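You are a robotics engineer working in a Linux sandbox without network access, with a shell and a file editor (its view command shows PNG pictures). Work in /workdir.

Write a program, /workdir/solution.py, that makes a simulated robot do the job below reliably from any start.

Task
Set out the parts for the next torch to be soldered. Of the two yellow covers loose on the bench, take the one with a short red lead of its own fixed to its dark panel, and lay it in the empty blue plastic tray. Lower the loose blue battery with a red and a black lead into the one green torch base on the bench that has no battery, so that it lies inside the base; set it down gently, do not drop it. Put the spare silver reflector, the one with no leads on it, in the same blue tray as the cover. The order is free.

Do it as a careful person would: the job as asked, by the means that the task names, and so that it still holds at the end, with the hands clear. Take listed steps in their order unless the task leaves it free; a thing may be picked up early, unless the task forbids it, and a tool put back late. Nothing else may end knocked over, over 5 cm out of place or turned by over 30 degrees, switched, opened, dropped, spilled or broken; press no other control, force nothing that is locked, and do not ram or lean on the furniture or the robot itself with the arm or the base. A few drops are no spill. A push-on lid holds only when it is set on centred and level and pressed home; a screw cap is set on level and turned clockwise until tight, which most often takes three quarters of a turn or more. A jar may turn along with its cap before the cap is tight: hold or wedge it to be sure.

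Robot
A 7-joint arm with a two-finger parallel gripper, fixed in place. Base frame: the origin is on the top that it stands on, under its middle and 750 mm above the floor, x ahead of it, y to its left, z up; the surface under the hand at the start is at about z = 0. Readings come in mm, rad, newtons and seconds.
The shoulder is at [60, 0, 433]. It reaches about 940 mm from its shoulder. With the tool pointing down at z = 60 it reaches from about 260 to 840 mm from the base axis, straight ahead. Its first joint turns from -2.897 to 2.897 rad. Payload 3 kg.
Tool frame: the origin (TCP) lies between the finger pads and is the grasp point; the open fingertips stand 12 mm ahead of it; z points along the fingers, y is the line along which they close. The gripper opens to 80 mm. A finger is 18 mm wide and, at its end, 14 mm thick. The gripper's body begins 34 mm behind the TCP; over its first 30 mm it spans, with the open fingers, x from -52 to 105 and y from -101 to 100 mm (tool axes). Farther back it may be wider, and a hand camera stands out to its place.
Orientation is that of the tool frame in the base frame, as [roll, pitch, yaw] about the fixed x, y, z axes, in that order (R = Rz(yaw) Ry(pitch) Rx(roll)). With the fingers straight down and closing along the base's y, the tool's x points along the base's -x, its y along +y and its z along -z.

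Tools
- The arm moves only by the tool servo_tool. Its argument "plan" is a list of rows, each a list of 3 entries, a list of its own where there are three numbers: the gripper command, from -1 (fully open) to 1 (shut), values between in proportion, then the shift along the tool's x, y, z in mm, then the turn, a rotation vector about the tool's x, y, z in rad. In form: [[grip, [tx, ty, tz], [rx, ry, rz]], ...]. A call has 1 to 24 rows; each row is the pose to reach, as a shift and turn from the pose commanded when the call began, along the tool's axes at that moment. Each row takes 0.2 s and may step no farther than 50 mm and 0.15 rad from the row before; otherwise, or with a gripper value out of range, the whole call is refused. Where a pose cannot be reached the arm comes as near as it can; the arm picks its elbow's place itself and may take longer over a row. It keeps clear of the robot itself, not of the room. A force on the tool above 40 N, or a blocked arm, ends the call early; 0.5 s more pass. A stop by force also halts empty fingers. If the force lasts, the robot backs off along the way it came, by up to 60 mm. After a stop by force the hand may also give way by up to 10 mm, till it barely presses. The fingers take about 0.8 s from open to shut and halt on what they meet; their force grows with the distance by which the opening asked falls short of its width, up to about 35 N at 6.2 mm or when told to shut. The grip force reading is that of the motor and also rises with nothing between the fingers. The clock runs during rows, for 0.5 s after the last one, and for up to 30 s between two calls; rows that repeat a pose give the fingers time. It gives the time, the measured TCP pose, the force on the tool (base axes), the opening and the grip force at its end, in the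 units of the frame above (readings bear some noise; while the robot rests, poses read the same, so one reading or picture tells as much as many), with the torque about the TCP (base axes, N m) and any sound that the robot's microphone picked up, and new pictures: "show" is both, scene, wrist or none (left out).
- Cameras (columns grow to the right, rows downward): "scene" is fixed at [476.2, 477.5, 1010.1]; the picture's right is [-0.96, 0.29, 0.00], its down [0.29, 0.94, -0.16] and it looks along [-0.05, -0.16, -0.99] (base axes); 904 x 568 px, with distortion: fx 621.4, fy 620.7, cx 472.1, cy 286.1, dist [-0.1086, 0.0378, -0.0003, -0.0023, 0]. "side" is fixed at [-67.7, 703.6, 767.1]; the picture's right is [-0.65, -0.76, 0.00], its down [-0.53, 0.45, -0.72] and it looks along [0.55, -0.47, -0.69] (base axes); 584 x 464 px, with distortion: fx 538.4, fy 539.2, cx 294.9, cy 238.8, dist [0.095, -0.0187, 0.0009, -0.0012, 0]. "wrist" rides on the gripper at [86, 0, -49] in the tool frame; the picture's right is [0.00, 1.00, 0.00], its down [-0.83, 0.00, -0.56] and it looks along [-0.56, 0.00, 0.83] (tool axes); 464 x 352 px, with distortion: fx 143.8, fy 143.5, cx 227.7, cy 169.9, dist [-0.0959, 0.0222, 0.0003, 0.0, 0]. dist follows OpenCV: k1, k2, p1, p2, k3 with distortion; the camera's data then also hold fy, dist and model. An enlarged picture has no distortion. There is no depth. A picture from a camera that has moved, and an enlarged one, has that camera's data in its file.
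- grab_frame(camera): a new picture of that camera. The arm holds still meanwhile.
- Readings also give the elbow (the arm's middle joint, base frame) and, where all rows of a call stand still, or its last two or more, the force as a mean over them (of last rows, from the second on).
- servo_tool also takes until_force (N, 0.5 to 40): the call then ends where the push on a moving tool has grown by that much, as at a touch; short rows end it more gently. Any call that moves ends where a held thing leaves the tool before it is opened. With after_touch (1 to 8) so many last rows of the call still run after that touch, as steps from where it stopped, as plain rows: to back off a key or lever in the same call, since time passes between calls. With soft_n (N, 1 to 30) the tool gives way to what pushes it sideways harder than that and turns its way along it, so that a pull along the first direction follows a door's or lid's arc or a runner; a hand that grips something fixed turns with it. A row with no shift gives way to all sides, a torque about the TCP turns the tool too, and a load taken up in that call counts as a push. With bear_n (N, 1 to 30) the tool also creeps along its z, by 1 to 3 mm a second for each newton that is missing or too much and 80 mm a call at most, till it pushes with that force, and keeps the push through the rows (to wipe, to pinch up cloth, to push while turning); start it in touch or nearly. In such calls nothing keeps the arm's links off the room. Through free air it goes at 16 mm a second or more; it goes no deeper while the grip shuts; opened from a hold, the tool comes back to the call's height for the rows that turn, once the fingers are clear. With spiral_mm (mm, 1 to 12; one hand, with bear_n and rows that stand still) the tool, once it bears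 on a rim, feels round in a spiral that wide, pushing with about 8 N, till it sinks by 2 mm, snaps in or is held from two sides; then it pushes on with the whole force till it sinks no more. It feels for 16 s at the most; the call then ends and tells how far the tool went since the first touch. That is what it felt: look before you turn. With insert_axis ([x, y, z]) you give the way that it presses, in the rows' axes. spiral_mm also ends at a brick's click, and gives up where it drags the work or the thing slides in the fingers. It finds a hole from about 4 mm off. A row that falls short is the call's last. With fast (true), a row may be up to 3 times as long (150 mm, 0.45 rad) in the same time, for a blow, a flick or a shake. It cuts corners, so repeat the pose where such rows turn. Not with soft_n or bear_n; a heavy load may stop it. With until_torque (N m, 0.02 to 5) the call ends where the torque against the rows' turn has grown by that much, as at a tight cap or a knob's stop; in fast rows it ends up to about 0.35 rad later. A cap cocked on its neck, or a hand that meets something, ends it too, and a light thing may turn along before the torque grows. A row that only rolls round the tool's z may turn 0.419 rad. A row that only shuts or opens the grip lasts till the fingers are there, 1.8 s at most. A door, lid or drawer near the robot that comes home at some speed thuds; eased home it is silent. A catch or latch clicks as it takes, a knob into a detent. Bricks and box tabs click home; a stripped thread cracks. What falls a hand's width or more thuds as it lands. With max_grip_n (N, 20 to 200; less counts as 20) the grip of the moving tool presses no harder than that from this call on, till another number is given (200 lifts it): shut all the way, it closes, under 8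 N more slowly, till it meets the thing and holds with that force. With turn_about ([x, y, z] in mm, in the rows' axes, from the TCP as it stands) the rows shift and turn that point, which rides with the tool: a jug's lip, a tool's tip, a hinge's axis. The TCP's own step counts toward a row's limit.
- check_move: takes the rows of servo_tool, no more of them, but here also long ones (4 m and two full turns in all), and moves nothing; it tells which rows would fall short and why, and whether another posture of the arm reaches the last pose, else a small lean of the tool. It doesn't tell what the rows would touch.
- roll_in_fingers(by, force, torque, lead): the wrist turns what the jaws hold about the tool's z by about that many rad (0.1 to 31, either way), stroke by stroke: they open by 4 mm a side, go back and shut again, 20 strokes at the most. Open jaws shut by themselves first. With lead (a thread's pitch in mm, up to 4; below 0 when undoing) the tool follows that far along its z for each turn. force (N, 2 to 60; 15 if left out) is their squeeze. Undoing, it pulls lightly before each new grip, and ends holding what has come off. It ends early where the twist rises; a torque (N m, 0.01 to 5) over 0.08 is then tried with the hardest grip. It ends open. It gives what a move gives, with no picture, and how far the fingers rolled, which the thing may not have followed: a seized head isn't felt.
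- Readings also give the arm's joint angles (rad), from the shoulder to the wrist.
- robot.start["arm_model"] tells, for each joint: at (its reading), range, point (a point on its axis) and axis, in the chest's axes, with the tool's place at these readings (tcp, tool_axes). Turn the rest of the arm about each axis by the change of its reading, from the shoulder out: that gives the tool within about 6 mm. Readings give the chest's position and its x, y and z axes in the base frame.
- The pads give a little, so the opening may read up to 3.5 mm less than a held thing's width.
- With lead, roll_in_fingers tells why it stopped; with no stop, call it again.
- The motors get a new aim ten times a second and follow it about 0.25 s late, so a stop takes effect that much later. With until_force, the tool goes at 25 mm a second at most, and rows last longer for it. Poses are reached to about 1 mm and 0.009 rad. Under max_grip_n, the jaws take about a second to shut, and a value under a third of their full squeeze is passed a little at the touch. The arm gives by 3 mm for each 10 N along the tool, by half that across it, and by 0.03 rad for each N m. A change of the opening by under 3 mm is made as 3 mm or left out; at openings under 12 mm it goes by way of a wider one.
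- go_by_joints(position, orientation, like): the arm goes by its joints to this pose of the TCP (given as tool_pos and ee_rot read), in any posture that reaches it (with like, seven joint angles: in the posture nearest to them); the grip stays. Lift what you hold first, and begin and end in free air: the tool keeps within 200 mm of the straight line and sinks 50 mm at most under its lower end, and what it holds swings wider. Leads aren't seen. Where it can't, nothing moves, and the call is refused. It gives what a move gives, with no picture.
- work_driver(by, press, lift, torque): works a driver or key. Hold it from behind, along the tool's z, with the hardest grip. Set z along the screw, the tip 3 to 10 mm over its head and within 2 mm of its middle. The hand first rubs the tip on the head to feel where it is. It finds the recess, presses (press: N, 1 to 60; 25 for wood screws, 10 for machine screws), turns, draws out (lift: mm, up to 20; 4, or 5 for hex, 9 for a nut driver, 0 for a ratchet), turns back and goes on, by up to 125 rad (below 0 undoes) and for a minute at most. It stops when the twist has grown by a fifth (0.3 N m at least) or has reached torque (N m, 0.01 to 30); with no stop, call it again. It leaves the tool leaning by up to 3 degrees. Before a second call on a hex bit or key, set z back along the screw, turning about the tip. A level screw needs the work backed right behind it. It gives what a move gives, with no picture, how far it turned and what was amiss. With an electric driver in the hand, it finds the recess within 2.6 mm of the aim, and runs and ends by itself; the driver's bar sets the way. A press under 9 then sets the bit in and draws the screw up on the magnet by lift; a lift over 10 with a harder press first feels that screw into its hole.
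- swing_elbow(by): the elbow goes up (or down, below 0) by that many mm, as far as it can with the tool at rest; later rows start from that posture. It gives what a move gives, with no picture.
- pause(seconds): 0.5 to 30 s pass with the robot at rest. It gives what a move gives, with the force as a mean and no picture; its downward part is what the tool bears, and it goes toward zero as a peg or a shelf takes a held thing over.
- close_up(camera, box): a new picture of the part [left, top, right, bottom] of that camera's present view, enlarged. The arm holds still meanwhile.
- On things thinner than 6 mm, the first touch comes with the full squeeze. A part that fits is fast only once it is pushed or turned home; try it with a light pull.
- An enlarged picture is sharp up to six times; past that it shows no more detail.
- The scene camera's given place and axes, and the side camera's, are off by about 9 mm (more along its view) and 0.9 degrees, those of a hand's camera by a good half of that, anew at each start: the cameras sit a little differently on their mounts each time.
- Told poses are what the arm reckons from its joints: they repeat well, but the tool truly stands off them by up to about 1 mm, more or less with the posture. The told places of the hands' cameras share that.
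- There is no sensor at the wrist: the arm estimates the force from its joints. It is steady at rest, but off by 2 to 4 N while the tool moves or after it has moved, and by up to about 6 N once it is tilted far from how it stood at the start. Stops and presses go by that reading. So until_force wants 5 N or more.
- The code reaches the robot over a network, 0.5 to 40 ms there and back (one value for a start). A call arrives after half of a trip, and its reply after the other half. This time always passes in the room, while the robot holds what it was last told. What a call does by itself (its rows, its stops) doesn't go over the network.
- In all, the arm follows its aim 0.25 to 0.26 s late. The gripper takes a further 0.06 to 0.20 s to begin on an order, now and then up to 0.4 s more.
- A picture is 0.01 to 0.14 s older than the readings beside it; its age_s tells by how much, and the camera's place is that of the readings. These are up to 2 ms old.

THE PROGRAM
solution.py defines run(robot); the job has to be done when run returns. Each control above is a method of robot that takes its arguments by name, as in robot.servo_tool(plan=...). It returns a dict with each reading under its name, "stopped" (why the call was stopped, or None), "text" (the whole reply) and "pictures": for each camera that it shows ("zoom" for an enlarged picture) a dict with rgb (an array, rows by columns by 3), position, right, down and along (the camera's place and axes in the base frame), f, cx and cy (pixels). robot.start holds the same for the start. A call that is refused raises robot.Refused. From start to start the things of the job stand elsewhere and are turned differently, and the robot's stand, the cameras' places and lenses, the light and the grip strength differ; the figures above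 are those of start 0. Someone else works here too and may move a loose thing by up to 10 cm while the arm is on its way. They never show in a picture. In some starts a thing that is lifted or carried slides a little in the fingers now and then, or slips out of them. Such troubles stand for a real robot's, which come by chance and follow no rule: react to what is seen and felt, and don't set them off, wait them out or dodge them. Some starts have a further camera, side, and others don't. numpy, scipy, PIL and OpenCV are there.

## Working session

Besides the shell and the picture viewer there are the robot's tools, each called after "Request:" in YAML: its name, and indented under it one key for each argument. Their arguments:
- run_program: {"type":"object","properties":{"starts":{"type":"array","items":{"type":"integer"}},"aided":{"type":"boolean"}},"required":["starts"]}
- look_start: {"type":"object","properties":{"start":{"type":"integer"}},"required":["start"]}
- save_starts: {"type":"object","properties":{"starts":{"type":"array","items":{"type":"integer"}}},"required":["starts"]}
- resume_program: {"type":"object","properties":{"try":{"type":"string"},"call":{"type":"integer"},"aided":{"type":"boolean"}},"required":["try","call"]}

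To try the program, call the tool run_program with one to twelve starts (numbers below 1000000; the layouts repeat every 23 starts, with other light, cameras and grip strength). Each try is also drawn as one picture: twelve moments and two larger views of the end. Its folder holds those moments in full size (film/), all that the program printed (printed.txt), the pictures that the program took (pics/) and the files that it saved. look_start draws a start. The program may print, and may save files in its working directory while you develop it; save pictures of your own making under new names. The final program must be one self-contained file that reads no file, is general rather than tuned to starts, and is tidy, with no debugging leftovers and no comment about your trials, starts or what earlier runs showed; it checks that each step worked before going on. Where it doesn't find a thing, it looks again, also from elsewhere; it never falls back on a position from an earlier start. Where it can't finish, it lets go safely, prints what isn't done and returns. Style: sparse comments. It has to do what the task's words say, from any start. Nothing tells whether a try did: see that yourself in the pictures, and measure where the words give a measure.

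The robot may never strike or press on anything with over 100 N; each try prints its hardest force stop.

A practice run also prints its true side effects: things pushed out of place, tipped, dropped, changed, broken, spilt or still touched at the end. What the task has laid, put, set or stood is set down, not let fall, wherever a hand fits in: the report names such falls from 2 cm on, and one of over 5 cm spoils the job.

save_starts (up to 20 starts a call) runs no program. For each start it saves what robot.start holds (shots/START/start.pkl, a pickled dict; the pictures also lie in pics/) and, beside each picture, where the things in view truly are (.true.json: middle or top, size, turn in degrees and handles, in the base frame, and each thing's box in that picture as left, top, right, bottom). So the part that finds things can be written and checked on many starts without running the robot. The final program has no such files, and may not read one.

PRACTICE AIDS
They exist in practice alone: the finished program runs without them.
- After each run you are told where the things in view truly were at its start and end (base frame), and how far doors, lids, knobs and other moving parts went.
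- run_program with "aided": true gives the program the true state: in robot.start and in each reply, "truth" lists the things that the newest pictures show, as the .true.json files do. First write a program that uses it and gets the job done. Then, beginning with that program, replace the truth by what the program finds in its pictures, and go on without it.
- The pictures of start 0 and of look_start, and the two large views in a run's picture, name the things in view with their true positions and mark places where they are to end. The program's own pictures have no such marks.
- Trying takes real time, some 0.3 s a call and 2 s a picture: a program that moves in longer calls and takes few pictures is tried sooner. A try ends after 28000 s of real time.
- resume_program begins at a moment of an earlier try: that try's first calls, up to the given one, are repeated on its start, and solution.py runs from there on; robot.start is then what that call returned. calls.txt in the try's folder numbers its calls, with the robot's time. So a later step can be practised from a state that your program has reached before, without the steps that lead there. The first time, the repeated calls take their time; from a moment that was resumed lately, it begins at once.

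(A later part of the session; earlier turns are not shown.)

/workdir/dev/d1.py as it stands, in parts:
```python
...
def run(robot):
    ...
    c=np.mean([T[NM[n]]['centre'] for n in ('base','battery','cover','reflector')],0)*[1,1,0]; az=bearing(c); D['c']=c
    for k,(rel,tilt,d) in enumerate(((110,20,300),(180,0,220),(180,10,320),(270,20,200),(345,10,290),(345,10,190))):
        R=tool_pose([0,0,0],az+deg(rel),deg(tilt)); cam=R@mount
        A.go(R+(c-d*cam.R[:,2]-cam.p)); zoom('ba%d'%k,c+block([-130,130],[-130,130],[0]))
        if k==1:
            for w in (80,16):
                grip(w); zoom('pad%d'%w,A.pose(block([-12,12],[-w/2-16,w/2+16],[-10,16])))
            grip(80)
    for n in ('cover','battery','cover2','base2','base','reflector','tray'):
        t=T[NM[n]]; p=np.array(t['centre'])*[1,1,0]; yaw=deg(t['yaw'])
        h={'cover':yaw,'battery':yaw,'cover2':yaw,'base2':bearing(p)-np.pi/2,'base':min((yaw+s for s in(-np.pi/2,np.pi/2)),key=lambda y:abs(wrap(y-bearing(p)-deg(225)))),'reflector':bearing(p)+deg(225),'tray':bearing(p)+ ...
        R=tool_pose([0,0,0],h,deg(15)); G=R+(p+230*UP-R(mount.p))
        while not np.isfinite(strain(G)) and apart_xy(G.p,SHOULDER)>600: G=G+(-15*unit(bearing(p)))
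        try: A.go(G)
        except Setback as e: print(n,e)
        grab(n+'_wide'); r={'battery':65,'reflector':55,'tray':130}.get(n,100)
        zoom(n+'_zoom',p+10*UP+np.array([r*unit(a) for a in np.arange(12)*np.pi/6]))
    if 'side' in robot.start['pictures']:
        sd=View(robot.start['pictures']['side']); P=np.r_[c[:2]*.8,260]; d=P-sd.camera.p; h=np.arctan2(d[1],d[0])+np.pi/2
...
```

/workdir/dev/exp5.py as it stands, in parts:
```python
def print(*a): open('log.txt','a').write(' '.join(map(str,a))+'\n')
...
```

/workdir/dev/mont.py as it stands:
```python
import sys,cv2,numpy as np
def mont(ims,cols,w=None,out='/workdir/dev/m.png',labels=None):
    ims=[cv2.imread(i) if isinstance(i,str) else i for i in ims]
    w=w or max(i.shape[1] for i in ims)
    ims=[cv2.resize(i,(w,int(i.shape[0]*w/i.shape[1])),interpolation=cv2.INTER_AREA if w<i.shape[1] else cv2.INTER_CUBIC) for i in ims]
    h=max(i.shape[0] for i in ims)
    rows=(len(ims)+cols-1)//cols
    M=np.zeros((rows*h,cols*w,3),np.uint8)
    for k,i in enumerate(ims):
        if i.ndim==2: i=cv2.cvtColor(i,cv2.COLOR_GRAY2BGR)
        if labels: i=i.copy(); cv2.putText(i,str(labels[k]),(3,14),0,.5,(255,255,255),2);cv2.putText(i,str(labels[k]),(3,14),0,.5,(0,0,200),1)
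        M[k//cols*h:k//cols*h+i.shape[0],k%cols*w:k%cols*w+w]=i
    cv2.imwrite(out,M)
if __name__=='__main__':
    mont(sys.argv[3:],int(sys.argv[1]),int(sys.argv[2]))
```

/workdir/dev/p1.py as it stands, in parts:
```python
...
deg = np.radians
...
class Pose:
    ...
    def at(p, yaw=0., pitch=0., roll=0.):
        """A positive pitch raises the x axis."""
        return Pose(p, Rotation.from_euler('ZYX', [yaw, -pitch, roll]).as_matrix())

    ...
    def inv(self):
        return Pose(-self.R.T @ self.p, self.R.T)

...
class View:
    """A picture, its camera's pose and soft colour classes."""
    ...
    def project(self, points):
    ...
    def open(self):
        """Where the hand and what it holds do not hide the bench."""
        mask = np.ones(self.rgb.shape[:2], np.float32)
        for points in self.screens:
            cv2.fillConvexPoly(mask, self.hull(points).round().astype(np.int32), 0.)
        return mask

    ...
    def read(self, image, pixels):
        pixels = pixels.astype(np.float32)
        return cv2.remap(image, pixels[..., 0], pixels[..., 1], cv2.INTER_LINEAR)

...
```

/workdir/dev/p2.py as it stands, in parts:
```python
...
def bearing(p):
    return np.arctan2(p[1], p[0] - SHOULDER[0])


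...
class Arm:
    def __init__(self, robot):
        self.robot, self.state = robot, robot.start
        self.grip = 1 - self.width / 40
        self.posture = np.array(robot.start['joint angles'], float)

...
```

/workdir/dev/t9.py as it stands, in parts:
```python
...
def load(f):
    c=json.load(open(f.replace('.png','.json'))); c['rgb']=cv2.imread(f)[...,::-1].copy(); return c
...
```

Request:
run_program:
  starts: [2,5,9,12,14,21,30,33]
  aided: true

```text
start 2: the program crashed; ended at 30 s after 26 calls; force stops 0; side effects: none; picture: runs/009_start2/film.png
truly, at the start (base frame, mm): cover with a red lead middle [704.0, 537.0, 10.0], turned -5.0 degrees; finished goods tray middle [267.0, 449.0, 15.0], turned -169.0 degrees; wired battery middle [781.0, 480.0, 9.0], turned 19.0 degrees; empty torch base middle [598.0, 376.0, 11.0], turned 94.0 degrees; spare reflector middle [516.0, 380.0, 14.0], turned -149.0 degrees; reflector middle [373.0, 530.0, 17.0], turned to -0.0 degrees (shut 0.0, open 360.0); reflector lead middle [442.0, 518.0, 26.0], turned to -0.0 degrees (shut 0.0, open 360.0); reflector middle [337.0, 578.0, 17.0], turned to -0.1 degrees (shut 0.0, open 360.0); torch button middle [457.0, 565.0, 17.0], slid to -0.0 (shut 0.0, open 2.0); torch button middle [502.0, 516.0, 17.0], slid to -0.0 (shut 0.0, open 2.0); green torch base middle [507.0, 541.0, 11.0], turned -156.0 degrees; green torch base middle [463.0, 590.0, 11.0], turned -160.0 degrees; conveyor switch middle [56.0, 572.0, 69.0], turned to -24.0 degrees (shut -24.0, open 24.0); reflector middle [399.0, 657.0, 15.0], turned to -0.0 degrees (shut 0.0, open 360.0); reflector middle [305.0, 681.0, 15.0], turned to 0.0 degrees (shut 0.0, open 360.0);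 battery clip middle [593.0, 340.0, 14.0], slid to -0.0 (shut 0.0, open 2.0)
truly, at the end (base frame, mm): cover with a red lead middle [704.0, 537.0, 10.0], turned -5.0 degrees; finished goods tray middle [267.0, 449.0, 15.0], turned -169.0 degrees; wired battery middle [781.0, 480.0, 9.0], turned 19.0 degrees; empty torch base middle [598.0, 376.0, 11.0], turned 94.0 degrees; spare reflector middle [516.0, 380.0, 14.0], turned -149.0 degrees; solder wire middle [723.0, 469.0, 1.0], turned 0.0 degrees; red lead middle [723.0, 527.0, 15.0], turned to -0.0 degrees (shut 0.0, open 360.0); red lead middle [711.0, 531.0, 14.0], turned to -0.0 degrees (shut 0.0, open 360.0); led strip middle [729.0, 420.0, 1.0], turned -47.0 degrees; solder wire middle [747.0, 424.0, 1.0], turned to -0.0 degrees (shut 0.0, open 360.0); solder wire middle [696.0, 506.0, 1.0], turned to -0.0 degrees (shut 0.0, open 360.0); red lead middle [697.0, 536.0, 13.0], turned to -0.0 degrees (shut 0.0, open 360.0); led strip middle [717.0, 396.0, 1.0], turned 5.0 degrees; led strip middle [730.0, 530.0, 1.0], turned -100.0 degrees; led strip middle [797.0, 458.0, 1.0], turned 20.0 degrees; led strip middle [666.0, 386.0, 1.0], turned -50.0 degrees
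truly, parts that move: reflector turns from 0 (shut) to 360 (open) degrees: -0 at the start, -0 to -0 on the way, -0 at the end; reflector lead turns from 0 (shut) to 360 (open) degrees: -0 at the start, -0 to -0 on the way, -0 at the end; reflector turns from 0 (shut) to 360 (open) degrees: -0.1 at the start, -0.1 to -0.1 on the way, -0.1 at the end; torch button slides from 0 (shut) to 2 (open) mm: -0 at the start, -0 to -0 on the way, -0 at the end; conveyor switch turns from -24 (shut) to 24 (open) degrees: -24 at the start, -24 to -24 on the way, -24 at the end; reflector turns from 0 (shut) to 360 (open) degrees: -0 at the start, -0 to -0 on the way, -0 at the end; reflector turns from 0 (shut) to 360 (open) degrees: 0 at the start, 0 to 0 on the way, 0 at the end; battery clip slides from 0 (shut) to 2 (open) mm: -0 at the start, -0 to -0 on the way, -0 at the end
Traceback (most recent call last):
  File "solution.py", line 483, in run
    t=T[NM[n]]; p=np.array(t['centre'])*[1,1,0]; yaw=deg(t['yaw'])
      ~^^^^^^^
KeyError: 'yellow torch cover'

start 5: the program crashed; ended at 26 s after 26 calls; force stops 0; side effects: none; picture: runs/009_start5/film.png
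truly, at the start (base frame, mm): cover with a red lead middle [754.0, 437.0, 10.0], turned -5.0 degrees; finished goods tray middle [315.0, 223.0, 15.0], turned 66.0 degrees; wired battery middle [831.0, 380.0, 9.0], turned 19.0 degrees; empty torch base middle [645.0, 254.0, 11.0], turned -89.0 degrees; spare reflector middle [528.0, 276.0, 14.0], turned -117.0 degrees; black lead middle [732.0, 222.0, 19.0], turned to -0.0 degrees (shut 0.0, open 360.0); black lead middle [771.0, 207.0, 27.0], turned to -0.0 degrees (shut 0.0, open 360.0); black lead middle [701.0, 250.0, 9.0], turned to -0.0 degrees (shut 0.0, open 360.0); black lead middle [811.0, 195.0, 26.0], turned to -0.0 degrees (shut 0.0, open 360.0); torch base with white tape middle [822.0, 185.0, 11.0], turned -17.0 degrees; led strip middle [716.0, 286.0, 1.0], turned -50.0 degrees
truly, at the end (base frame, mm): cover with a red lead middle [754.0, 437.0, 10.0], turned -5.0 degrees; finished goods tray middle [315.0, 223.0, 15.0], turned 66.0 degrees; wired battery middle [831.0, 380.0, 9.0], turned 19.0 degrees; empty torch base middle [645.0, 254.0, 11.0], turned -89.0 degrees; spare reflector middle [528.0, 276.0, 14.0], turned -117.0 degrees; solder wire middle [773.0, 369.0, 1.0], turned 0.0 degrees; red lead middle [773.0, 427.0, 15.0], turned to -0.0 degrees (shut 0.0, open 360.0); red lead middle [761.0, 431.0, 14.0], turned to -0.0 degrees (shut 0.0, open 360.0); led strip middle [779.0, 320.0, 1.0], turned -47.0 degrees; solder wire middle [797.0, 324.0, 1.0], turned to -0.0 degrees (shut 0.0, open 360.0); solder wire middle [746.0, 406.0, 1.0], turned to -0.0 degrees (shut 0.0, open 360.0); red lead middle [747.0, 436.0, 13.0], turned to -0.0 degrees (shut 0.0, open 360.0); led strip middle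 [767.0, 296.0, 1.0], turned 5.0 degrees; led strip middle [780.0, 430.0, 1.0], turned -100.0 degrees; led strip middle [847.0, 358.0, 1.0], turned 20.0 degrees; led strip middle [716.0, 286.0, 1.0], turned -50.0 degrees
truly, parts that move: black lead turns from 0 (shut) to 360 (open) degrees: -0 at the start, -0 to -0 on the way, -0 at the end; black lead turns from 0 (shut) to 360 (open) degrees: -0 at the start, -0 to -0 on the way, -0 at the end; black lead turns from 0 (shut) to 360 (open) degrees: -0 at the start, -0 to -0 on the way, -0 at the end; black lead turns from 0 (shut) to 360 (open) degrees: -0 at the start, -0 to -0 on the way, -0 at the end; solder wire turns from 0 (shut) to 360 (open) degrees: -0 at the start, -0 to -0 on the way, -0 at the end; solder wire turns from 0 (shut) to 360 (open) degrees: -0 at the start, -0 to -0 on the way, -0 at the end; torch button slides from 0 (shut) to 2 (open) mm: -0 at the start, -0 to -0 on the way, -0 at the end; battery clip slides from 0 (shut) to 2 (open) mm: -0 at the start, -0 to -0 on the way, -0 at the end
Traceback (most recent call last):
  File "solution.py", line 483, in run
    t=T[NM[n]]; p=np.array(t['centre'])*[1,1,0]; yaw=deg(t['yaw'])
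      ~^^^^^^^
KeyError: 'yellow torch cover'

start 9: the program crashed; ended at 0 s after 1 calls; force stops 0; side effects: none; picture: runs/009_start9/film.png
truly, at the start (base frame, mm): cover with a red lead middle [487.0, -704.0, 10.0], turned -96.0 degrees; finished goods tray middle [232.0, -231.0, 15.0], turned 8.0 degrees; wired battery middle [430.0, -781.0, 9.0], turned -71.0 degrees; empty torch base middle [369.0, -490.0, 11.0], turned 98.0 degrees; spare reflector middle [198.0, -578.0, 14.0], turned -32.0 degrees; reflector middle [480.0, -373.0, 17.0], turned to -0.0 degrees (shut 0.0, open 360.0); reflector lead middle [468.0, -442.0, 26.0], turned to -0.0 degrees (shut 0.0, open 360.0); reflector middle [528.0, -337.0, 17.0], turned to -0.1 degrees (shut 0.0, open 360.0); battery clip middle [367.0, -526.0, 14.0], slid to -0.0 (shut 0.0, open 2.0); conveyor switch middle [522.0, -56.0, 69.0], turned to -24.0 degrees (shut -24.0, open 24.0); green torch base middle [491.0, -507.0, 11.0], turned 114.0 degrees; green torch base middle [540.0, -463.0, 11.0], turned 110.0 degrees; reflector lead middle [590.0, -431.0, 19.0], turned to 0.0 degrees (shut 0.0, open 360.0); reflector middle [606.0, -399.0, 15.0], turned to -0.0 degrees (shut 0.0, open 360.0); reflector middle [631.0, -305.0, 15.0], turned to 0.0 degrees (shut 0.0, open 360.0); reflector lead middle [641.0, -327.0, 17.0], turned to 0.0 degrees (shut 0.0, open 360.0)
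truly, at the end (base frame, mm): cover with a red lead middle [487.0, -704.0, 10.0], turned -96.0 degrees; finished goods tray middle [232.0, -231.0, 15.0], turned 8.0 degrees; wired battery middle [430.0, -781.0, 9.0], turned -71.0 degrees; empty torch base middle [369.0, -490.0, 11.0], turned 98.0 degrees; spare reflector middle [198.0, -578.0, 14.0], turned -32.0 degrees; reflector middle [480.0, -373.0, 17.0], turned to -0.0 degrees (shut 0.0, open 360.0); reflector lead middle [468.0, -442.0, 26.0], turned to -0.0 degrees (shut 0.0, open 360.0); reflector middle [528.0, -337.0, 17.0], turned to -0.1 degrees (shut 0.0, open 360.0); battery clip middle [367.0, -526.0, 14.0], slid to -0.0 (shut 0.0, open 2.0); conveyor switch middle [522.0, -56.0, 69.0], turned to -24.0 degrees (shut -24.0, open 24.0); green torch base middle [491.0, -507.0, 11.0], turned 114.0 degrees; green torch base middle [540.0, -463.0, 11.0], turned 110.0 degrees; reflector lead middle [590.0, -431.0, 19.0], turned to 0.0 degrees (shut 0.0, open 360.0); reflector middle [606.0, -399.0, 15.0], turned to -0.0 degrees (shut 0.0, open 360.0); reflector middle [631.0, -305.0, 15.0], turned to 0.0 degrees (shut 0.0, open 360.0); reflector lead middle [641.0, -327.0, 17.0], turned to 0.0 degrees (shut 0.0, open 360.0)
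truly, parts that move: reflector turns from 0 (shut) to 360 (open) degrees: -0 at the start, -0 to -0 on the way, -0 at the end; reflector lead turns from 0 (shut) to 360 (open) degrees: -0 at the start, -0 to -0 on the way, -0 at the end; reflector turns from 0 (shut) to 360 (open) degrees: -0.1 at the start, -0.1 to -0.1 on the way, -0.1 at the end; battery clip slides from 0 (shut) to 2 (open) mm: -0 at the start, -0 to -0 on the way, -0 at the end; conveyor switch turns from -24 (shut) to 24 (open) degrees: -24 at the start, -24 to -24 on the way, -24 at the end; reflector lead turns from 0 (shut) to 360 (open) degrees: 0 at the start, 0 to 0 on the way, 0 at the end; reflector turns from 0 (shut) to 360 (open) degrees: -0 at the start, -0 to -0 on the way, -0 at the end; reflector turns from 0 (shut) to 360 (open) degrees: 0 at the start, 0 to 0 on the way, 0 at the end
Traceback (most recent call last):
  File "solution.py", line 472, in run
    A.go(from_polar([az-deg(65),350,320,np.pi,0,0])); grab('scene','scene'); grab('side','side') if 'side' in robot.start['pictures'] else 0
    ~~~~^^^^^^^^^^^^^^^^^^^^^^^^^^^^^^^^^^^^^^^^^^^^
  File "solution.py", line 447, in go
    if not self.follow(poses[1:] + poses[-1:]):
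           ~~~~~~~~~~~^^^^^^^^^^^^^^^^^^^^^^^^
  File "solution.py", line 438, in follow
    self.state = self.robot.servo_tool(plan=self.rows(poses[k:k + 24]), **options)
                 ~~~~~~~~~~~~~~~~~~~~~^^^^^^^^^^^^^^^^^^^^^^^^^^^^^^^^^^^^^^^^^^^^
Refused: -1.0025 is not a number from -1 to 1

start 12: the program crashed; ended at 31 s after 26 calls; force stops 0; side effects: none; picture: runs/009_start12/film.png
truly, at the start (base frame, mm): cover with a red lead middle [654.0, 587.0, 10.0], turned -5.0 degrees; finished goods tray middle [171.0, 391.0, 15.0], turned -105.0 degrees; wired battery middle [731.0, 530.0, 9.0], turned 19.0 degrees; empty torch base middle [535.0, 311.0, 11.0], turned -85.0 degrees; spare reflector middle [460.0, 453.0, 14.0], turned -87.0 degrees; conveyor switch middle [6.0, 622.0, 69.0], turned to -24.0 degrees (shut -24.0, open 24.0); reflector middle [287.0, 628.0, 17.0], turned to -0.1 degrees (shut 0.0, open 360.0); reflector middle [323.0, 580.0, 17.0], turned to -0.0 degrees (shut 0.0, open 360.0); reflector middle [255.0, 731.0, 15.0], turned to 0.0 degrees (shut 0.0, open 360.0); reflector middle [349.0, 707.0, 15.0], turned to -0.0 degrees (shut 0.0, open 360.0); grey soldering station plug middle [-120.0, 533.0, 14.0], turned 0.0 degrees; torch button middle [452.0, 566.0, 17.0], slid to -0.0 (shut 0.0, open 2.0); green torch base middle [413.0, 640.0, 11.0], turned -160.0 degrees; green torch base middle [457.0, 591.0, 11.0], turned -156.0 degrees; grey soldering station cord middle [-170.0, 543.0, 8.0]; grey station feeder switch middle [-256.0, 510.0, 150.0], turned to 24.0 degrees (shut -24.0, open 24.0)
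truly, at the end (base frame, mm): cover with a red lead middle [654.0, 587.0, 10.0], turned -5.0 degrees; finished goods tray middle [171.0, 391.0, 15.0], turned -105.0 degrees; wired battery middle [731.0, 530.0, 9.0], turned 19.0 degrees; empty torch base middle [535.0, 311.0, 11.0], turned -85.0 degrees; spare reflector middle [460.0, 453.0, 14.0], turned -87.0 degrees; solder wire middle [673.0, 519.0, 1.0], turned 0.0 degrees; red lead middle [673.0, 577.0, 15.0], turned to -0.0 degrees (shut 0.0, open 360.0); red lead middle [661.0, 581.0, 14.0], turned to -0.0 degrees (shut 0.0, open 360.0); led strip middle [679.0, 470.0, 1.0], turned -47.0 degrees; solder wire middle [697.0, 474.0, 1.0], turned to -0.0 degrees (shut 0.0, open 360.0); solder wire middle [646.0, 556.0, 1.0], turned to -0.0 degrees (shut 0.0, open 360.0); red lead middle [647.0, 586.0, 13.0], turned to -0.0 degrees (shut 0.0, open 360.0); led strip middle [667.0, 446.0, 1.0], turned 5.0 degrees; led strip middle [680.0, 580.0, 1.0], turned -100.0 degrees; led strip middle [747.0, 508.0, 1.0], turned 20.0 degrees; led strip middle [616.0, 436.0, 1.0], turned -50.0 degrees
truly, parts that move: conveyor switch turns from -24 (shut) to 24 (open) degrees: -24 at the start, -24 to -24 on the way, -24 at the end; reflector turns from 0 (shut) to 360 (open) degrees: -0.1 at the start, -0.1 to -0.1 on the way, -0.1 at the end; reflector turns from 0 (shut) to 360 (open) degrees: -0 at the start, -0 to -0 on the way, -0 at the end; reflector turns from 0 (shut) to 360 (open) degrees: 0 at the start, 0 to 0 on the way, 0 at the end; reflector turns from 0 (shut) to 360 (open) degrees: -0 at the start, -0 to -0 on the way, -0 at the end; torch button slides from 0 (shut) to 2 (open) mm: -0 at the start, -0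 to -0 on the way, -0 at the end; grey station feeder switch turns from -24 (shut) to 24 (open) degrees: 24 at the start, 24 to 24 on the way, 24 at the end; black lead turns from 0 (shut) to 360 (open) degrees: -0 at the start, -0 to -0 on the way, -0 at the end
Traceback (most recent call last):
  File "solution.py", line 483, in run
    t=T[NM[n]]; p=np.array(t['centre'])*[1,1,0]; yaw=deg(t['yaw'])
      ~^^^^^^^
KeyError: 'yellow torch cover'

start 14: the program crashed; ended at 27 s after 26 calls; force stops 0; side effects: none; picture: runs/009_start14/film.png
truly, at the start (base frame, mm): cover with a red lead middle [704.0, 487.0, 10.0], turned -5.0 degrees; finished goods tray middle [229.0, 295.0, 15.0], turned -95.0 degrees; wired battery middle [781.0, 430.0, 9.0], turned 19.0 degrees; empty torch base middle [582.0, 229.0, 11.0], turned 1.0 degrees; spare reflector middle [521.0, 357.0, 14.0], turned -172.0 degrees
truly, at the end (base frame, mm): cover with a red lead middle [704.0, 487.0, 10.0], turned -5.0 degrees; finished goods tray middle [229.0, 295.0, 15.0], turned -95.0 degrees; wired battery middle [781.0, 430.0, 9.0], turned 19.0 degrees; empty torch base middle [582.0, 229.0, 11.0], turned 1.0 degrees; spare reflector middle [521.0, 357.0, 14.0], turned -172.0 degrees; solder wire middle [723.0, 419.0, 1.0], turned 0.0 degrees; red lead middle [723.0, 477.0, 15.0], turned to -0.0 degrees (shut 0.0, open 360.0); red lead middle [711.0, 481.0, 14.0], turned to -0.0 degrees (shut 0.0, open 360.0); led strip middle [729.0, 370.0, 1.0], turned -47.0 degrees; solder wire middle [747.0, 374.0, 1.0], turned to -0.0 degrees (shut 0.0, open 360.0); solder wire middle [696.0, 456.0, 1.0], turned to -0.0 degrees (shut 0.0, open 360.0); red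 lead middle [697.0, 486.0, 13.0], turned to -0.0 degrees (shut 0.0, open 360.0); led strip middle [717.0, 346.0, 1.0], turned 5.0 degrees; led strip middle [730.0, 480.0, 1.0], turned -100.0 degrees; led strip middle [797.0, 408.0, 1.0], turned 20.0 degrees; led strip middle [666.0, 336.0, 1.0], turned -50.0 degrees
truly, parts that move: black lead turns from 0 (shut) to 360 (open) degrees: -0 at the start, -0 to -0 on the way, -0 at the end; solder wire turns from 0 (shut) to 360 (open) degrees: -0 at the start, -0 to -0 on the way, -0 at the end; black lead turns from 0 (shut) to 360 (open) degrees: -0 at the start, -0 to -0 on the way, -0 at the end; reflector lug slides from 0 (shut) to 2 (open) mm: -0 at the start, -0 to -0 on the way, -0 at the end; solder wire turns from 0 (shut) to 360 (open) degrees: -0 at the start, -0 to -0 on the way, -0 at the end; solder wire turns from 0 (shut) to 360 (open) degrees: -0 at the start, -0 to -0 on the way, -0 at the end; torch button slides from 0 (shut) to 2 (open) mm: -0 at the start, -0 to -0 on the way, -0 at the end; black lead turns from 0 (shut) to 360 (open) degrees: -0 at the start, -0 to -0 on the way, -0 at the end
Traceback (most recent call last):
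  File "solution.py", line 483, in run
    t=T[NM[n]]; p=np.array(t['centre'])*[1,1,0]; yaw=deg(t['yaw'])
      ~^^^^^^^
KeyError: 'yellow torch cover'

start 21: the program crashed; ended at 30 s after 26 calls; force stops 0; side effects: none; picture: runs/009_start21/film.png
truly, at the start (base frame, mm): cover with a red lead middle [807.0, -119.0, 10.0], turned -50.0 degrees; finished goods tray middle [364.0, 64.0, 15.0], turned 88.0 degrees; wired battery middle [821.0, -212.0, 9.0], turned -26.0 degrees; empty torch base middle [543.0, -216.0, 11.0], turned 65.0 degrees; spare reflector middle [535.0, -93.0, 14.0], turned -132.0 degrees; reflector middle [576.0, 170.0, 17.0], turned to -0.1 degrees (shut 0.0, open 360.0); reflector middle [568.0, 111.0, 17.0], turned to -0.0 degrees (shut 0.0, open 360.0); conveyor switch middle [373.0, 365.0, 69.0], turned to -24.0 degrees (shut -24.0, open 24.0); reflector middle [626.0, 266.0, 15.0], turned to 0.0 degrees (shut 0.0, open 360.0); reflector lead middle [649.0, 258.0, 17.0], turned to 0.0 degrees (shut 0.0, open 360.0); reflector middle [675.0, 182.0, 15.0], turned to -0.0 degrees (shut 0.0, open 360.0); reflector lead middle [686.0, 148.0, 19.0], turned to 0.0 degrees (shut 0.0, open 360.0); green torch base middle [674.0, 90.0, 11.0], turned 155.0 degrees; green torch base middle [670.0, 25.0, 11.0], turned 159.0 degrees; torch button middle [759.0, 207.0, 47.0], slid to -0.0 (shut 0.0, open 2.0); grey soldering station plug middle [222.0, 391.0, 14.0], turned -45.0 degrees
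truly, at the end (base frame, mm): cover with a red lead middle [807.0, -119.0, 10.0], turned -50.0 degrees; finished goods tray middle [364.0, 64.0, 15.0], turned 88.0 degrees; wired battery middle [821.0, -212.0, 9.0], turned -26.0 degrees; empty torch base middle [543.0, -216.0, 11.0], turned 65.0 degrees; spare reflector middle [535.0, -93.0, 14.0], turned -132.0 degrees; solder wire middle [772.0, -180.0, 1.0], turned -45.0 degrees; red lead middle [813.0, -138.0, 15.0], turned to -0.0 degrees (shut 0.0, open 360.0); red lead middle [807.0, -127.0, 14.0], turned to -0.0 degrees (shut 0.0, open 360.0); led strip middle [741.0, -219.0, 1.0], turned -92.0 degrees; solder wire middle [757.0, -228.0, 1.0], turned to -0.0 degrees (shut 0.0, open 360.0); solder wire middle [780.0, -135.0, 1.0], turned to -0.0 degrees (shut 0.0, open 360.0); red lead middle [801.0, -114.0, 13.0], turned to -0.0 degrees (shut 0.0, open 360.0); led strip middle [716.0, -227.0, 1.0], turned -40.0 degrees; led strip middle [821.0, -141.0, 1.0], turned -145.0 degrees; led strip middle [817.0, -239.0, 1.0], turned -25.0 degrees; led strip middle [673.0, -198.0, 1.0], turned -95.0 degrees
truly, parts that move: reflector turns from 0 (shut) to 360 (open) degrees: -0.1 at the start, -0.1 to -0.1 on the way, -0.1 at the end; reflector turns from 0 (shut) to 360 (open) degrees: -0 at the start, -0 to -0 on the way, -0 at the end; conveyor switch turns from -24 (shut) to 24 (open) degrees: -24 at the start, -24 to -24 on the way, -24 at the end; reflector turns from 0 (shut) to 360 (open) degrees: 0 at the start, 0 to 0 on the way, 0 at the end; reflector lead turns from 0 (shut) to 360 (open) degrees: 0 at the start, 0 to 0 on the way, 0 at the end; reflector turns from 0 (shut) to 360 (open) degrees: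 -0 at the start, -0 to -0 on the way, -0 at the end; reflector lead turns from 0 (shut) to 360 (open) degrees: 0 at the start, 0 to 0 on the way, 0 at the end; torch button slides from 0 (shut) to 2 (open) mm: -0 at the start, -0 to -0 on the way, -0 at the end
Traceback (most recent call last):
  File "solution.py", line 483, in run
    t=T[NM[n]]; p=np.array(t['centre'])*[1,1,0]; yaw=deg(t['yaw'])
      ~^^^^^^^
KeyError: 'yellow torch cover'

start 30: the program crashed; ended at 28 s after 26 calls; force stops 0; side effects: none; picture: runs/009_start30/film.png
truly, at the start (base frame, mm): cover with a red lead middle [654.0, 487.0, 10.0], turned -5.0 degrees; finished goods tray middle [201.0, 342.0, 15.0], turned -59.0 degrees; wired battery middle [731.0, 430.0, 9.0], turned 19.0 degrees; empty torch base middle [552.0, 277.0, 11.0], turned -1.0 degrees; spare reflector middle [397.0, 333.0, 14.0], turned -179.0 degrees; reflector lead middle [392.0, 468.0, 26.0], turned to -0.0 degrees (shut 0.0, open 360.0); reflector lead middle [348.0, 476.0, 20.0], turned to 0.0 degrees (shut 0.0, open 360.0); reflector lead middle [417.0, 478.0, 22.0], turned to 0.0 degrees (shut 0.0, open 360.0); reflector middle [323.0, 480.0, 17.0], turned to -0.0 degrees (shut 0.0, open 360.0); torch button middle [452.0, 466.0, 17.0], slid to -0.0 (shut 0.0, open 2.0); battery clip middle [517.0, 284.0, 14.0], slid to -0.0 (shut 0.0, open 2.0); torch button middle [407.0, 515.0, 17.0], slid to -0.0 (shut 0.0, open 2.0); green torch base middle [457.0, 491.0, 11.0], turned -156.0 degrees; reflector middle [287.0, 528.0, 17.0], turned to -0.1 degrees (shut 0.0, open 360.0); green torch base middle [413.0, 540.0, 11.0], turned -160.0 degrees; led strip middle [533.0, 470.0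, 1.0], turned -65.0 degrees
truly, at the end (base frame, mm): cover with a red lead middle [654.0, 487.0, 10.0], turned -5.0 degrees; finished goods tray middle [201.0, 342.0, 15.0], turned -59.0 degrees; wired battery middle [731.0, 430.0, 9.0], turned 19.0 degrees; empty torch base middle [552.0, 277.0, 11.0], turned -1.0 degrees; spare reflector middle [397.0, 333.0, 14.0], turned -179.0 degrees; solder wire middle [673.0, 419.0, 1.0], turned 0.0 degrees; red lead middle [673.0, 477.0, 15.0], turned to -0.0 degrees (shut 0.0, open 360.0); red lead middle [661.0, 481.0, 14.0], turned to -0.0 degrees (shut 0.0, open 360.0); led strip middle [679.0, 370.0, 1.0], turned -47.0 degrees; solder wire middle [697.0, 374.0, 1.0], turned to -0.0 degrees (shut 0.0, open 360.0); solder wire middle [646.0, 456.0, 1.0], turned to -0.0 degrees (shut 0.0, open 360.0); red lead middle [647.0, 486.0, 13.0], turned to -0.0 degrees (shut 0.0, open 360.0); led strip middle [667.0, 346.0, 1.0], turned 5.0 degrees; led strip middle [680.0, 480.0, 1.0], turned -100.0 degrees; led strip middle [747.0, 408.0, 1.0], turned 20.0 degrees; led strip middle [616.0, 336.0, 1.0], turned -50.0 degrees
truly, parts that move: reflector lead turns from 0 (shut) to 360 (open) degrees: -0 at the start, -0 to -0 on the way, -0 at the end; reflector lead turns from 0 (shut) to 360 (open) degrees: 0 at the start, 0 to 0 on the way, 0 at the end; reflector lead turns from 0 (shut) to 360 (open) degrees: 0 at the start, 0 to 0 on the way, 0 at the end; reflector turns from 0 (shut) to 360 (open) degrees: -0 at the start, -0 to -0 on the way, -0 at the end; torch button slides from 0 (shut) to 2 (open) mm: -0 at the start, -0 to -0 on the way, -0 at the end; battery clip slides from 0 (shut) to 2 (open) mm: -0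 at the start, -0 to -0 on the way, -0 at the end; reflector turns from 0 (shut) to 360 (open) degrees: -0.1 at the start, -0.1 to -0.1 on the way, -0.1 at the end; black lead turns from 0 (shut) to 360 (open) degrees: 5.4 at the start, 5.4 to 5.4 on the way, 5.4 at the end
Traceback (most recent call last):
  File "solution.py", line 483, in run
    t=T[NM[n]]; p=np.array(t['centre'])*[1,1,0]; yaw=deg(t['yaw'])
      ~^^^^^^^
KeyError: 'yellow torch cover'

start 33: the program crashed; ended at 28 s after 26 calls; force stops 0; side effects: none; picture: runs/009_start33/film.png
truly, at the start (base frame, mm): cover with a red lead middle [654.0, 487.0, 10.0], turned -5.0 degrees; finished goods tray middle [205.0, 344.0, 15.0], turned -99.0 degrees; wired battery middle [731.0, 430.0, 9.0], turned 19.0 degrees; empty torch base middle [551.0, 253.0, 11.0], turned 89.0 degrees; spare reflector middle [475.0, 256.0, 14.0], turned -39.0 degrees; reflector lead middle [348.0, 476.0, 20.0], turned to 0.0 degrees (shut 0.0, open 360.0); reflector middle [323.0, 480.0, 17.0], turned to -0.0 degrees (shut 0.0, open 360.0); reflector middle [287.0, 528.0, 17.0], turned to -0.1 degrees (shut 0.0, open 360.0); green torch base middle [457.0, 491.0, 11.0], turned -156.0 degrees; green torch base middle [413.0, 540.0, 11.0], turned -160.0 degrees; reflector lead middle [380.0, 590.0, 19.0], turned to 0.0 degrees (shut 0.0, open 360.0); led strip middle [533.0, 470.0, 1.0], turned -65.0 degrees; battery clip middle [544.0, 218.0, 14.0], slid to -0.0 (shut 0.0, open 2.0); reflector middle [349.0, 607.0, 15.0], turned to -0.0 degrees (shut 0.0, open 360.0); led strip middle [557.0, 469.0, 2.0], turned -134.0 degrees; led strip middle [544.0, 528.0, 2.0], turned -58.0 degrees
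truly, at the end (base frame, mm): cover with a red lead middle [654.0, 487.0, 10.0], turned -5.0 degrees; finished goods tray middle [205.0, 344.0, 15.0], turned -99.0 degrees; wired battery middle [731.0, 430.0, 9.0], turned 19.0 degrees; empty torch base middle [551.0, 253.0, 11.0], turned 89.0 degrees; spare reflector middle [475.0, 256.0, 14.0], turned -39.0 degrees; solder wire middle [673.0, 419.0, 1.0], turned 0.0 degrees; red lead middle [673.0, 477.0, 15.0], turned to -0.0 degrees (shut 0.0, open 360.0); led strip middle [679.0, 370.0, 1.0], turned -47.0 degrees; red lead middle [661.0, 481.0, 14.0], turned to -0.0 degrees (shut 0.0, open 360.0); solder wire middle [697.0, 374.0, 1.0], turned to -0.0 degrees (shut 0.0, open 360.0); solder wire middle [646.0, 456.0, 1.0], turned to -0.0 degrees (shut 0.0, open 360.0); red lead middle [647.0, 486.0, 13.0], turned to -0.0 degrees (shut 0.0, open 360.0); led strip middle [667.0, 346.0, 1.0], turned 5.0 degrees; led strip middle [680.0, 480.0, 1.0], turned -100.0 degrees; led strip middle [747.0, 408.0, 1.0], turned 20.0 degrees; led strip middle [616.0, 336.0, 1.0], turned -50.0 degrees
truly, parts that move: reflector lead turns from 0 (shut) to 360 (open) degrees: 0 at the start, 0 to 0 on the way, 0 at the end; reflector turns from 0 (shut) to 360 (open) degrees: -0 at the start, -0 to -0 on the way, -0 at the end; reflector turns from 0 (shut) to 360 (open) degrees: -0.1 at the start, -0.1 to -0.1 on the way, -0.1 at the end; reflector lead turns from 0 (shut) to 360 (open) degrees: 0 at the start, 0 to 0 on the way, 0 at the end; battery clip slides from 0 (shut) to 2 (open) mm: -0 at the start, -0 to -0 on the way, -0 at the end; reflector turns from 0 (shut) to 360 (open) degrees: -0 at the start, -0 to -0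 on the way, -0 at the end; black lead turns from 0 (shut) to 360 (open) degrees: -0 at the start, -0 to -0 on the way, -0 at the end; black lead turns from 0 (shut) to 360 (open) degrees: -0 at the start, -0 to -0 on the way, -0 at the end
Traceback (most recent call last):
  File "solution.py", line 483, in run
    t=T[NM[n]]; p=np.array(t['centre'])*[1,1,0]; yaw=deg(t['yaw'])
      ~^^^^^^^
KeyError: 'yellow torch cover'
```

```bash
cd /workdir/dev; sed -i 's|self.grip = 1 - self.width / 40|self.grip = max(1 - self.width / 40, -1.)|' p2.py
python3 - <<'E'
s=open('d1.py').read()
s=s.replace("""    for n in ('cover','battery','cover2','base2','base','reflector','tray'):
""","""    t=T[NM['cover']]; y=deg(t['yaw']+5); C=Pose.at(t['centre'],y)
    T.setdefault(NM['cover2'],dict(centre=C([105,-205,0]),yaw=t['yaw']+180)); T.setdefault(NM['base2'],dict(centre=C([68,-252,0]),yaw=t['yaw']-12))
    for n in ('cover','battery','cover2','base2','base','reflector','tray'):
""")
s=s.replace("'cover2':yaw,","'cover2':bearing(p)-deg(40),")
open('d1.py','w').write(s)
E
cat p1.py p2.py d1.py > ../solution.py
```

```text
(no output)
```

Request:
run_program:
  starts: [9]
  aided: true

```text
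start 9: the program ran to its end; ended at 41 s after 43 calls; force stops 0; side effects: none; picture: runs/010_start9/film.png
truly, at the start (base frame, mm): cover with a red lead middle [487.0, -704.0, 10.0], turned -96.0 degrees; finished goods tray middle [232.0, -231.0, 15.0], turned 8.0 degrees; wired battery middle [430.0, -781.0, 9.0], turned -71.0 degrees; empty torch base middle [369.0, -490.0, 11.0], turned 98.0 degrees; spare reflector middle [198.0, -578.0, 14.0], turned -32.0 degrees; reflector middle [480.0, -373.0, 17.0], turned to -0.0 degrees (shut 0.0, open 360.0); reflector lead middle [468.0, -442.0, 26.0], turned to -0.0 degrees (shut 0.0, open 360.0); reflector middle [528.0, -337.0, 17.0], turned to -0.1 degrees (shut 0.0, open 360.0); battery clip middle [367.0, -526.0, 14.0], slid to -0.0 (shut 0.0, open 2.0); conveyor switch middle [522.0, -56.0, 69.0], turned to -24.0 degrees (shut -24.0, open 24.0); green torch base middle [491.0, -507.0, 11.0], turned 114.0 degrees; green torch base middle [540.0, -463.0, 11.0], turned 110.0 degrees; reflector lead middle [590.0, -431.0, 19.0], turned to 0.0 degrees (shut 0.0, open 360.0); reflector middle [606.0, -399.0, 15.0], turned to -0.0 degrees (shut 0.0, open 360.0); reflector middle [631.0, -305.0, 15.0], turned to 0.0 degrees (shut 0.0, open 360.0); reflector lead middle [641.0, -327.0, 17.0], turned to 0.0 degrees (shut 0.0, open 360.0)
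truly, at the end (base frame, mm): cover with a red lead middle [487.0, -704.0, 10.0], turned -96.0 degrees; finished goods tray middle [232.0, -231.0, 15.0], turned 8.0 degrees; wired battery middle [430.0, -781.0, 9.0], turned -71.0 degrees; empty torch base middle [369.0, -490.0, 11.0], turned 98.0 degrees; spare reflector middle [198.0, -578.0, 14.0], turned -32.0 degrees; battery clip middle [367.0, -526.0, 14.0], slid to -0.0 (shut 0.0, open 2.0); reflector lead middle [468.0, -442.0, 26.0], turned to -0.0 degrees (shut 0.0, open 360.0); led strip middle [336.0, -666.0, 1.0], turned -140.0 degrees; green torch base middle [491.0, -507.0, 11.0], turned 114.0 degrees; led strip middle [470.0, -583.0, 1.0], turned -155.0 degrees; led strip middle [468.0, -608.0, 2.0], turned 136.0 degrees; reflector middle [480.0, -373.0, 17.0], turned to -0.0 degrees (shut 0.0, open 360.0); led strip middle [346.0, -717.0, 1.0], turned -85.0 degrees; led strip middle [369.0, -729.0, 1.0], turned -137.0 degrees; green torch base middle [540.0, -463.0, 11.0], turned 110.0 degrees; led strip middle [528.0, -594.0, 2.0], turned -148.0 degrees
truly, parts that move: reflector turns from 0 (shut) to 360 (open) degrees: -0 at the start, -0 to -0 on the way, -0 at the end; reflector lead turns from 0 (shut) to 360 (open) degrees: -0 at the start, -0 to -0 on the way, -0 at the end; reflector turns from 0 (shut) to 360 (open) degrees: -0.1 at the start, -0.1 to -0.1 on the way, -0.1 at the end; battery clip slides from 0 (shut) to 2 (open) mm: -0 at the start, -0 to -0 on the way, -0 at the end; conveyor switch turns from -24 (shut) to 24 (open) degrees: -24 at the start, -24 to -24 on the way, -24 at the end; reflector lead turns from 0 (shut) to 360 (open) degrees: 0 at the start, 0 to 0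 on the way, 0 at the end; reflector turns from 0 (shut) to 360 (open) degrees: -0 at the start, -0 to -0 on the way, -0 at the end; reflector turns from 0 (shut) to 360 (open) degrees: 0 at the start, 0 to 0 on the way, 0 at the end
```

```bash
cd /workdir/dev; cat > t10.py <<'E'
from p1 import *
import pickle,sys
from mont import mont
D=pickle.load(open(sys.argv[1]+'/d.pkl','rb'))
ks=[k for k in D if isinstance(D[k],dict) and not k.startswith('ba') or k.startswith('base') or k.startswith('batt')]
mont([D[k]['pic']['rgb'][...,::-1].copy() for k in ks],5,320,labels=ks)
E
python3 t10.py ../runs/010_start9
```

```text
(no output)
```

View /workdir/dev/m.png

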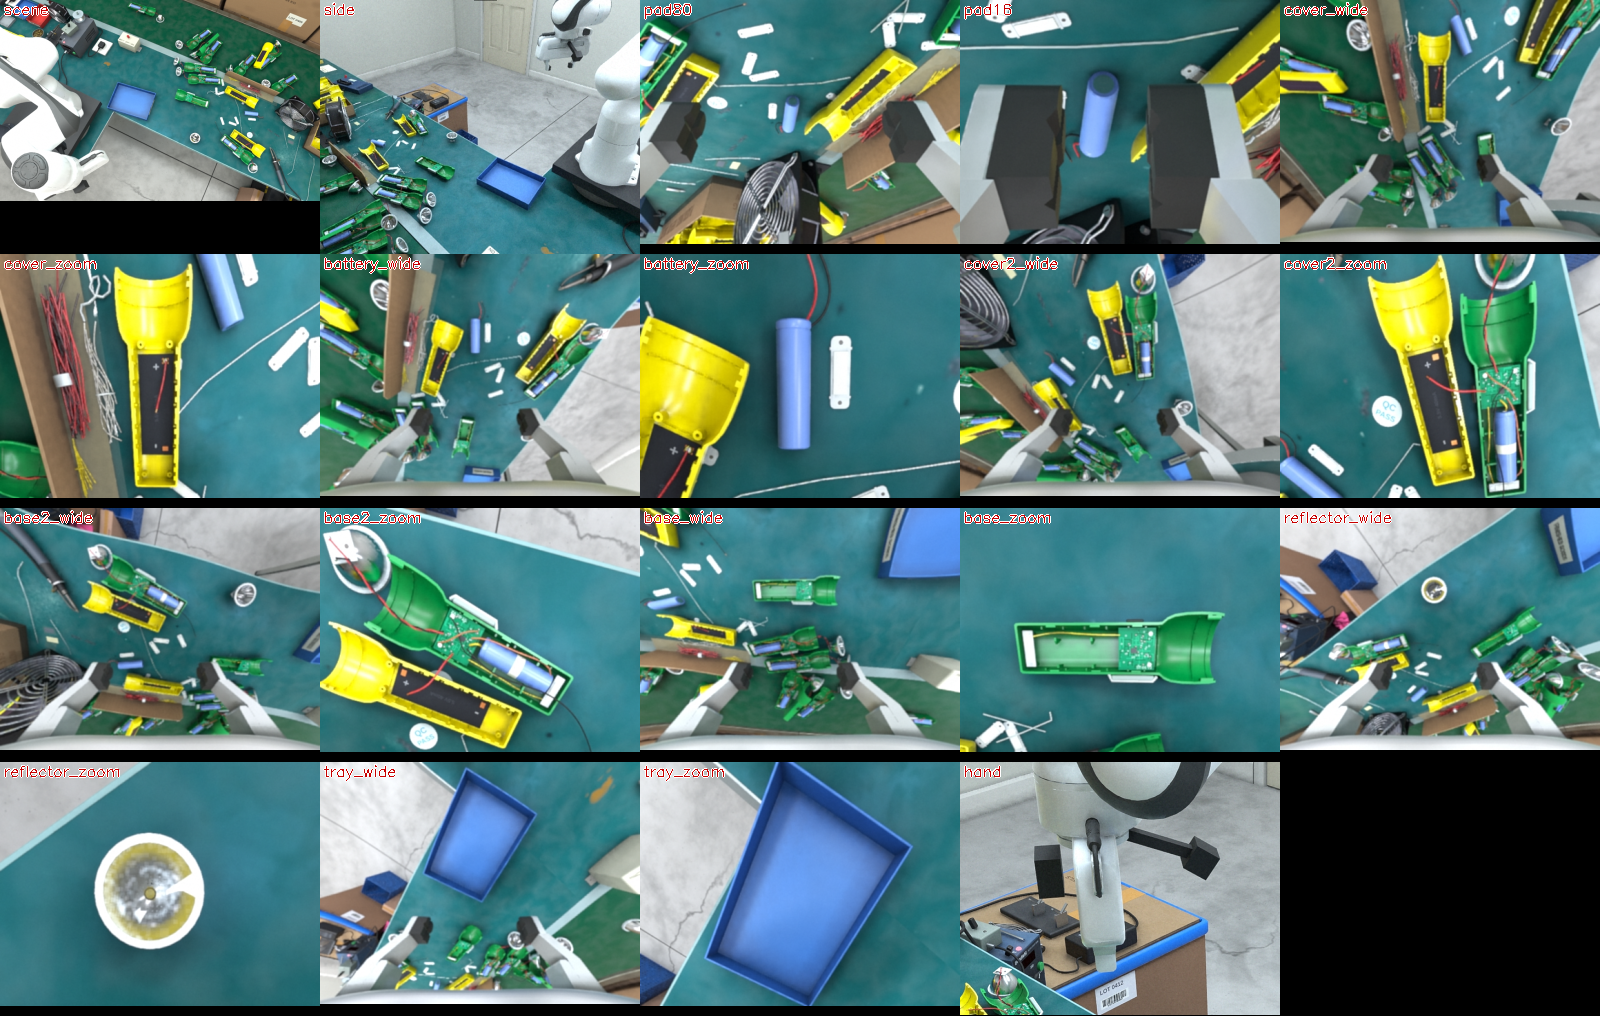

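```bash
cd /workdir/dev; cat > t11.py <<'E'
from p1 import *
import pickle,sys
from mont import mont
D=pickle.load(open('../runs/010_start9/d.pkl','rb'))
d=D['hand']; v=View(d['pic']); T=Pose(*d['tool']); print(T.inv(v.camera.p))
x,z=np.meshgrid(np.arange(-90,130,.3),np.arange(-150,40,.3))
im=v.read(v.rgb,v.project(T(np.dstack([x,0*x,z]))))[...,::-1].copy()
for k in range(-80,130,20): cv2.line(im,(int((k+90)/.3),0),(int((k+90)/.3),1000),(0,0,255),1); cv2.putText(im,str(k),(int((k+90)/.3),12),0,.4,(0,0,0))
for k in range(-140,40,20): cv2.line(im,(0,int((k+150)/.3)),(1000,int((k+150)/.3)),(0,0,255),1); cv2.putText(im,str(k),(0,int((k+150)/.3)),0,.4,(0,0,0))
ims=[im]
for s in (0,21,5):
    d=pickle.load(open(f'../shots/{s}/start.pkl','rb')); v=View(d['pictures']['scene'])
    x,y=np.meshgrid(np.arange(-300,400,1.),np.arange(300,-300,-1.))
    im=v.read(v.rgb,v.project(np.dstack([x,y,0*x+100])))[...,::-1].copy()
    for k in range(-300,400,50): cv2.line(im,(k+300,0),(k+300,1000),(0,0,255),1); cv2.putText(im,str(k),(k+300,12),0,.4,(0,255,255))
    for k in range(-300,300,50): cv2.line(im,(0,300-k),(1000,300-k),(0,0,255),1); cv2.putText(im,str(k),(0,300-k),0,.4,(0,255,255))
    ims.append(im)
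mont(ims,2,700)
E
python3 t11.py
```

```text
[  -2.02653781  830.94870814 -432.47532597]
```

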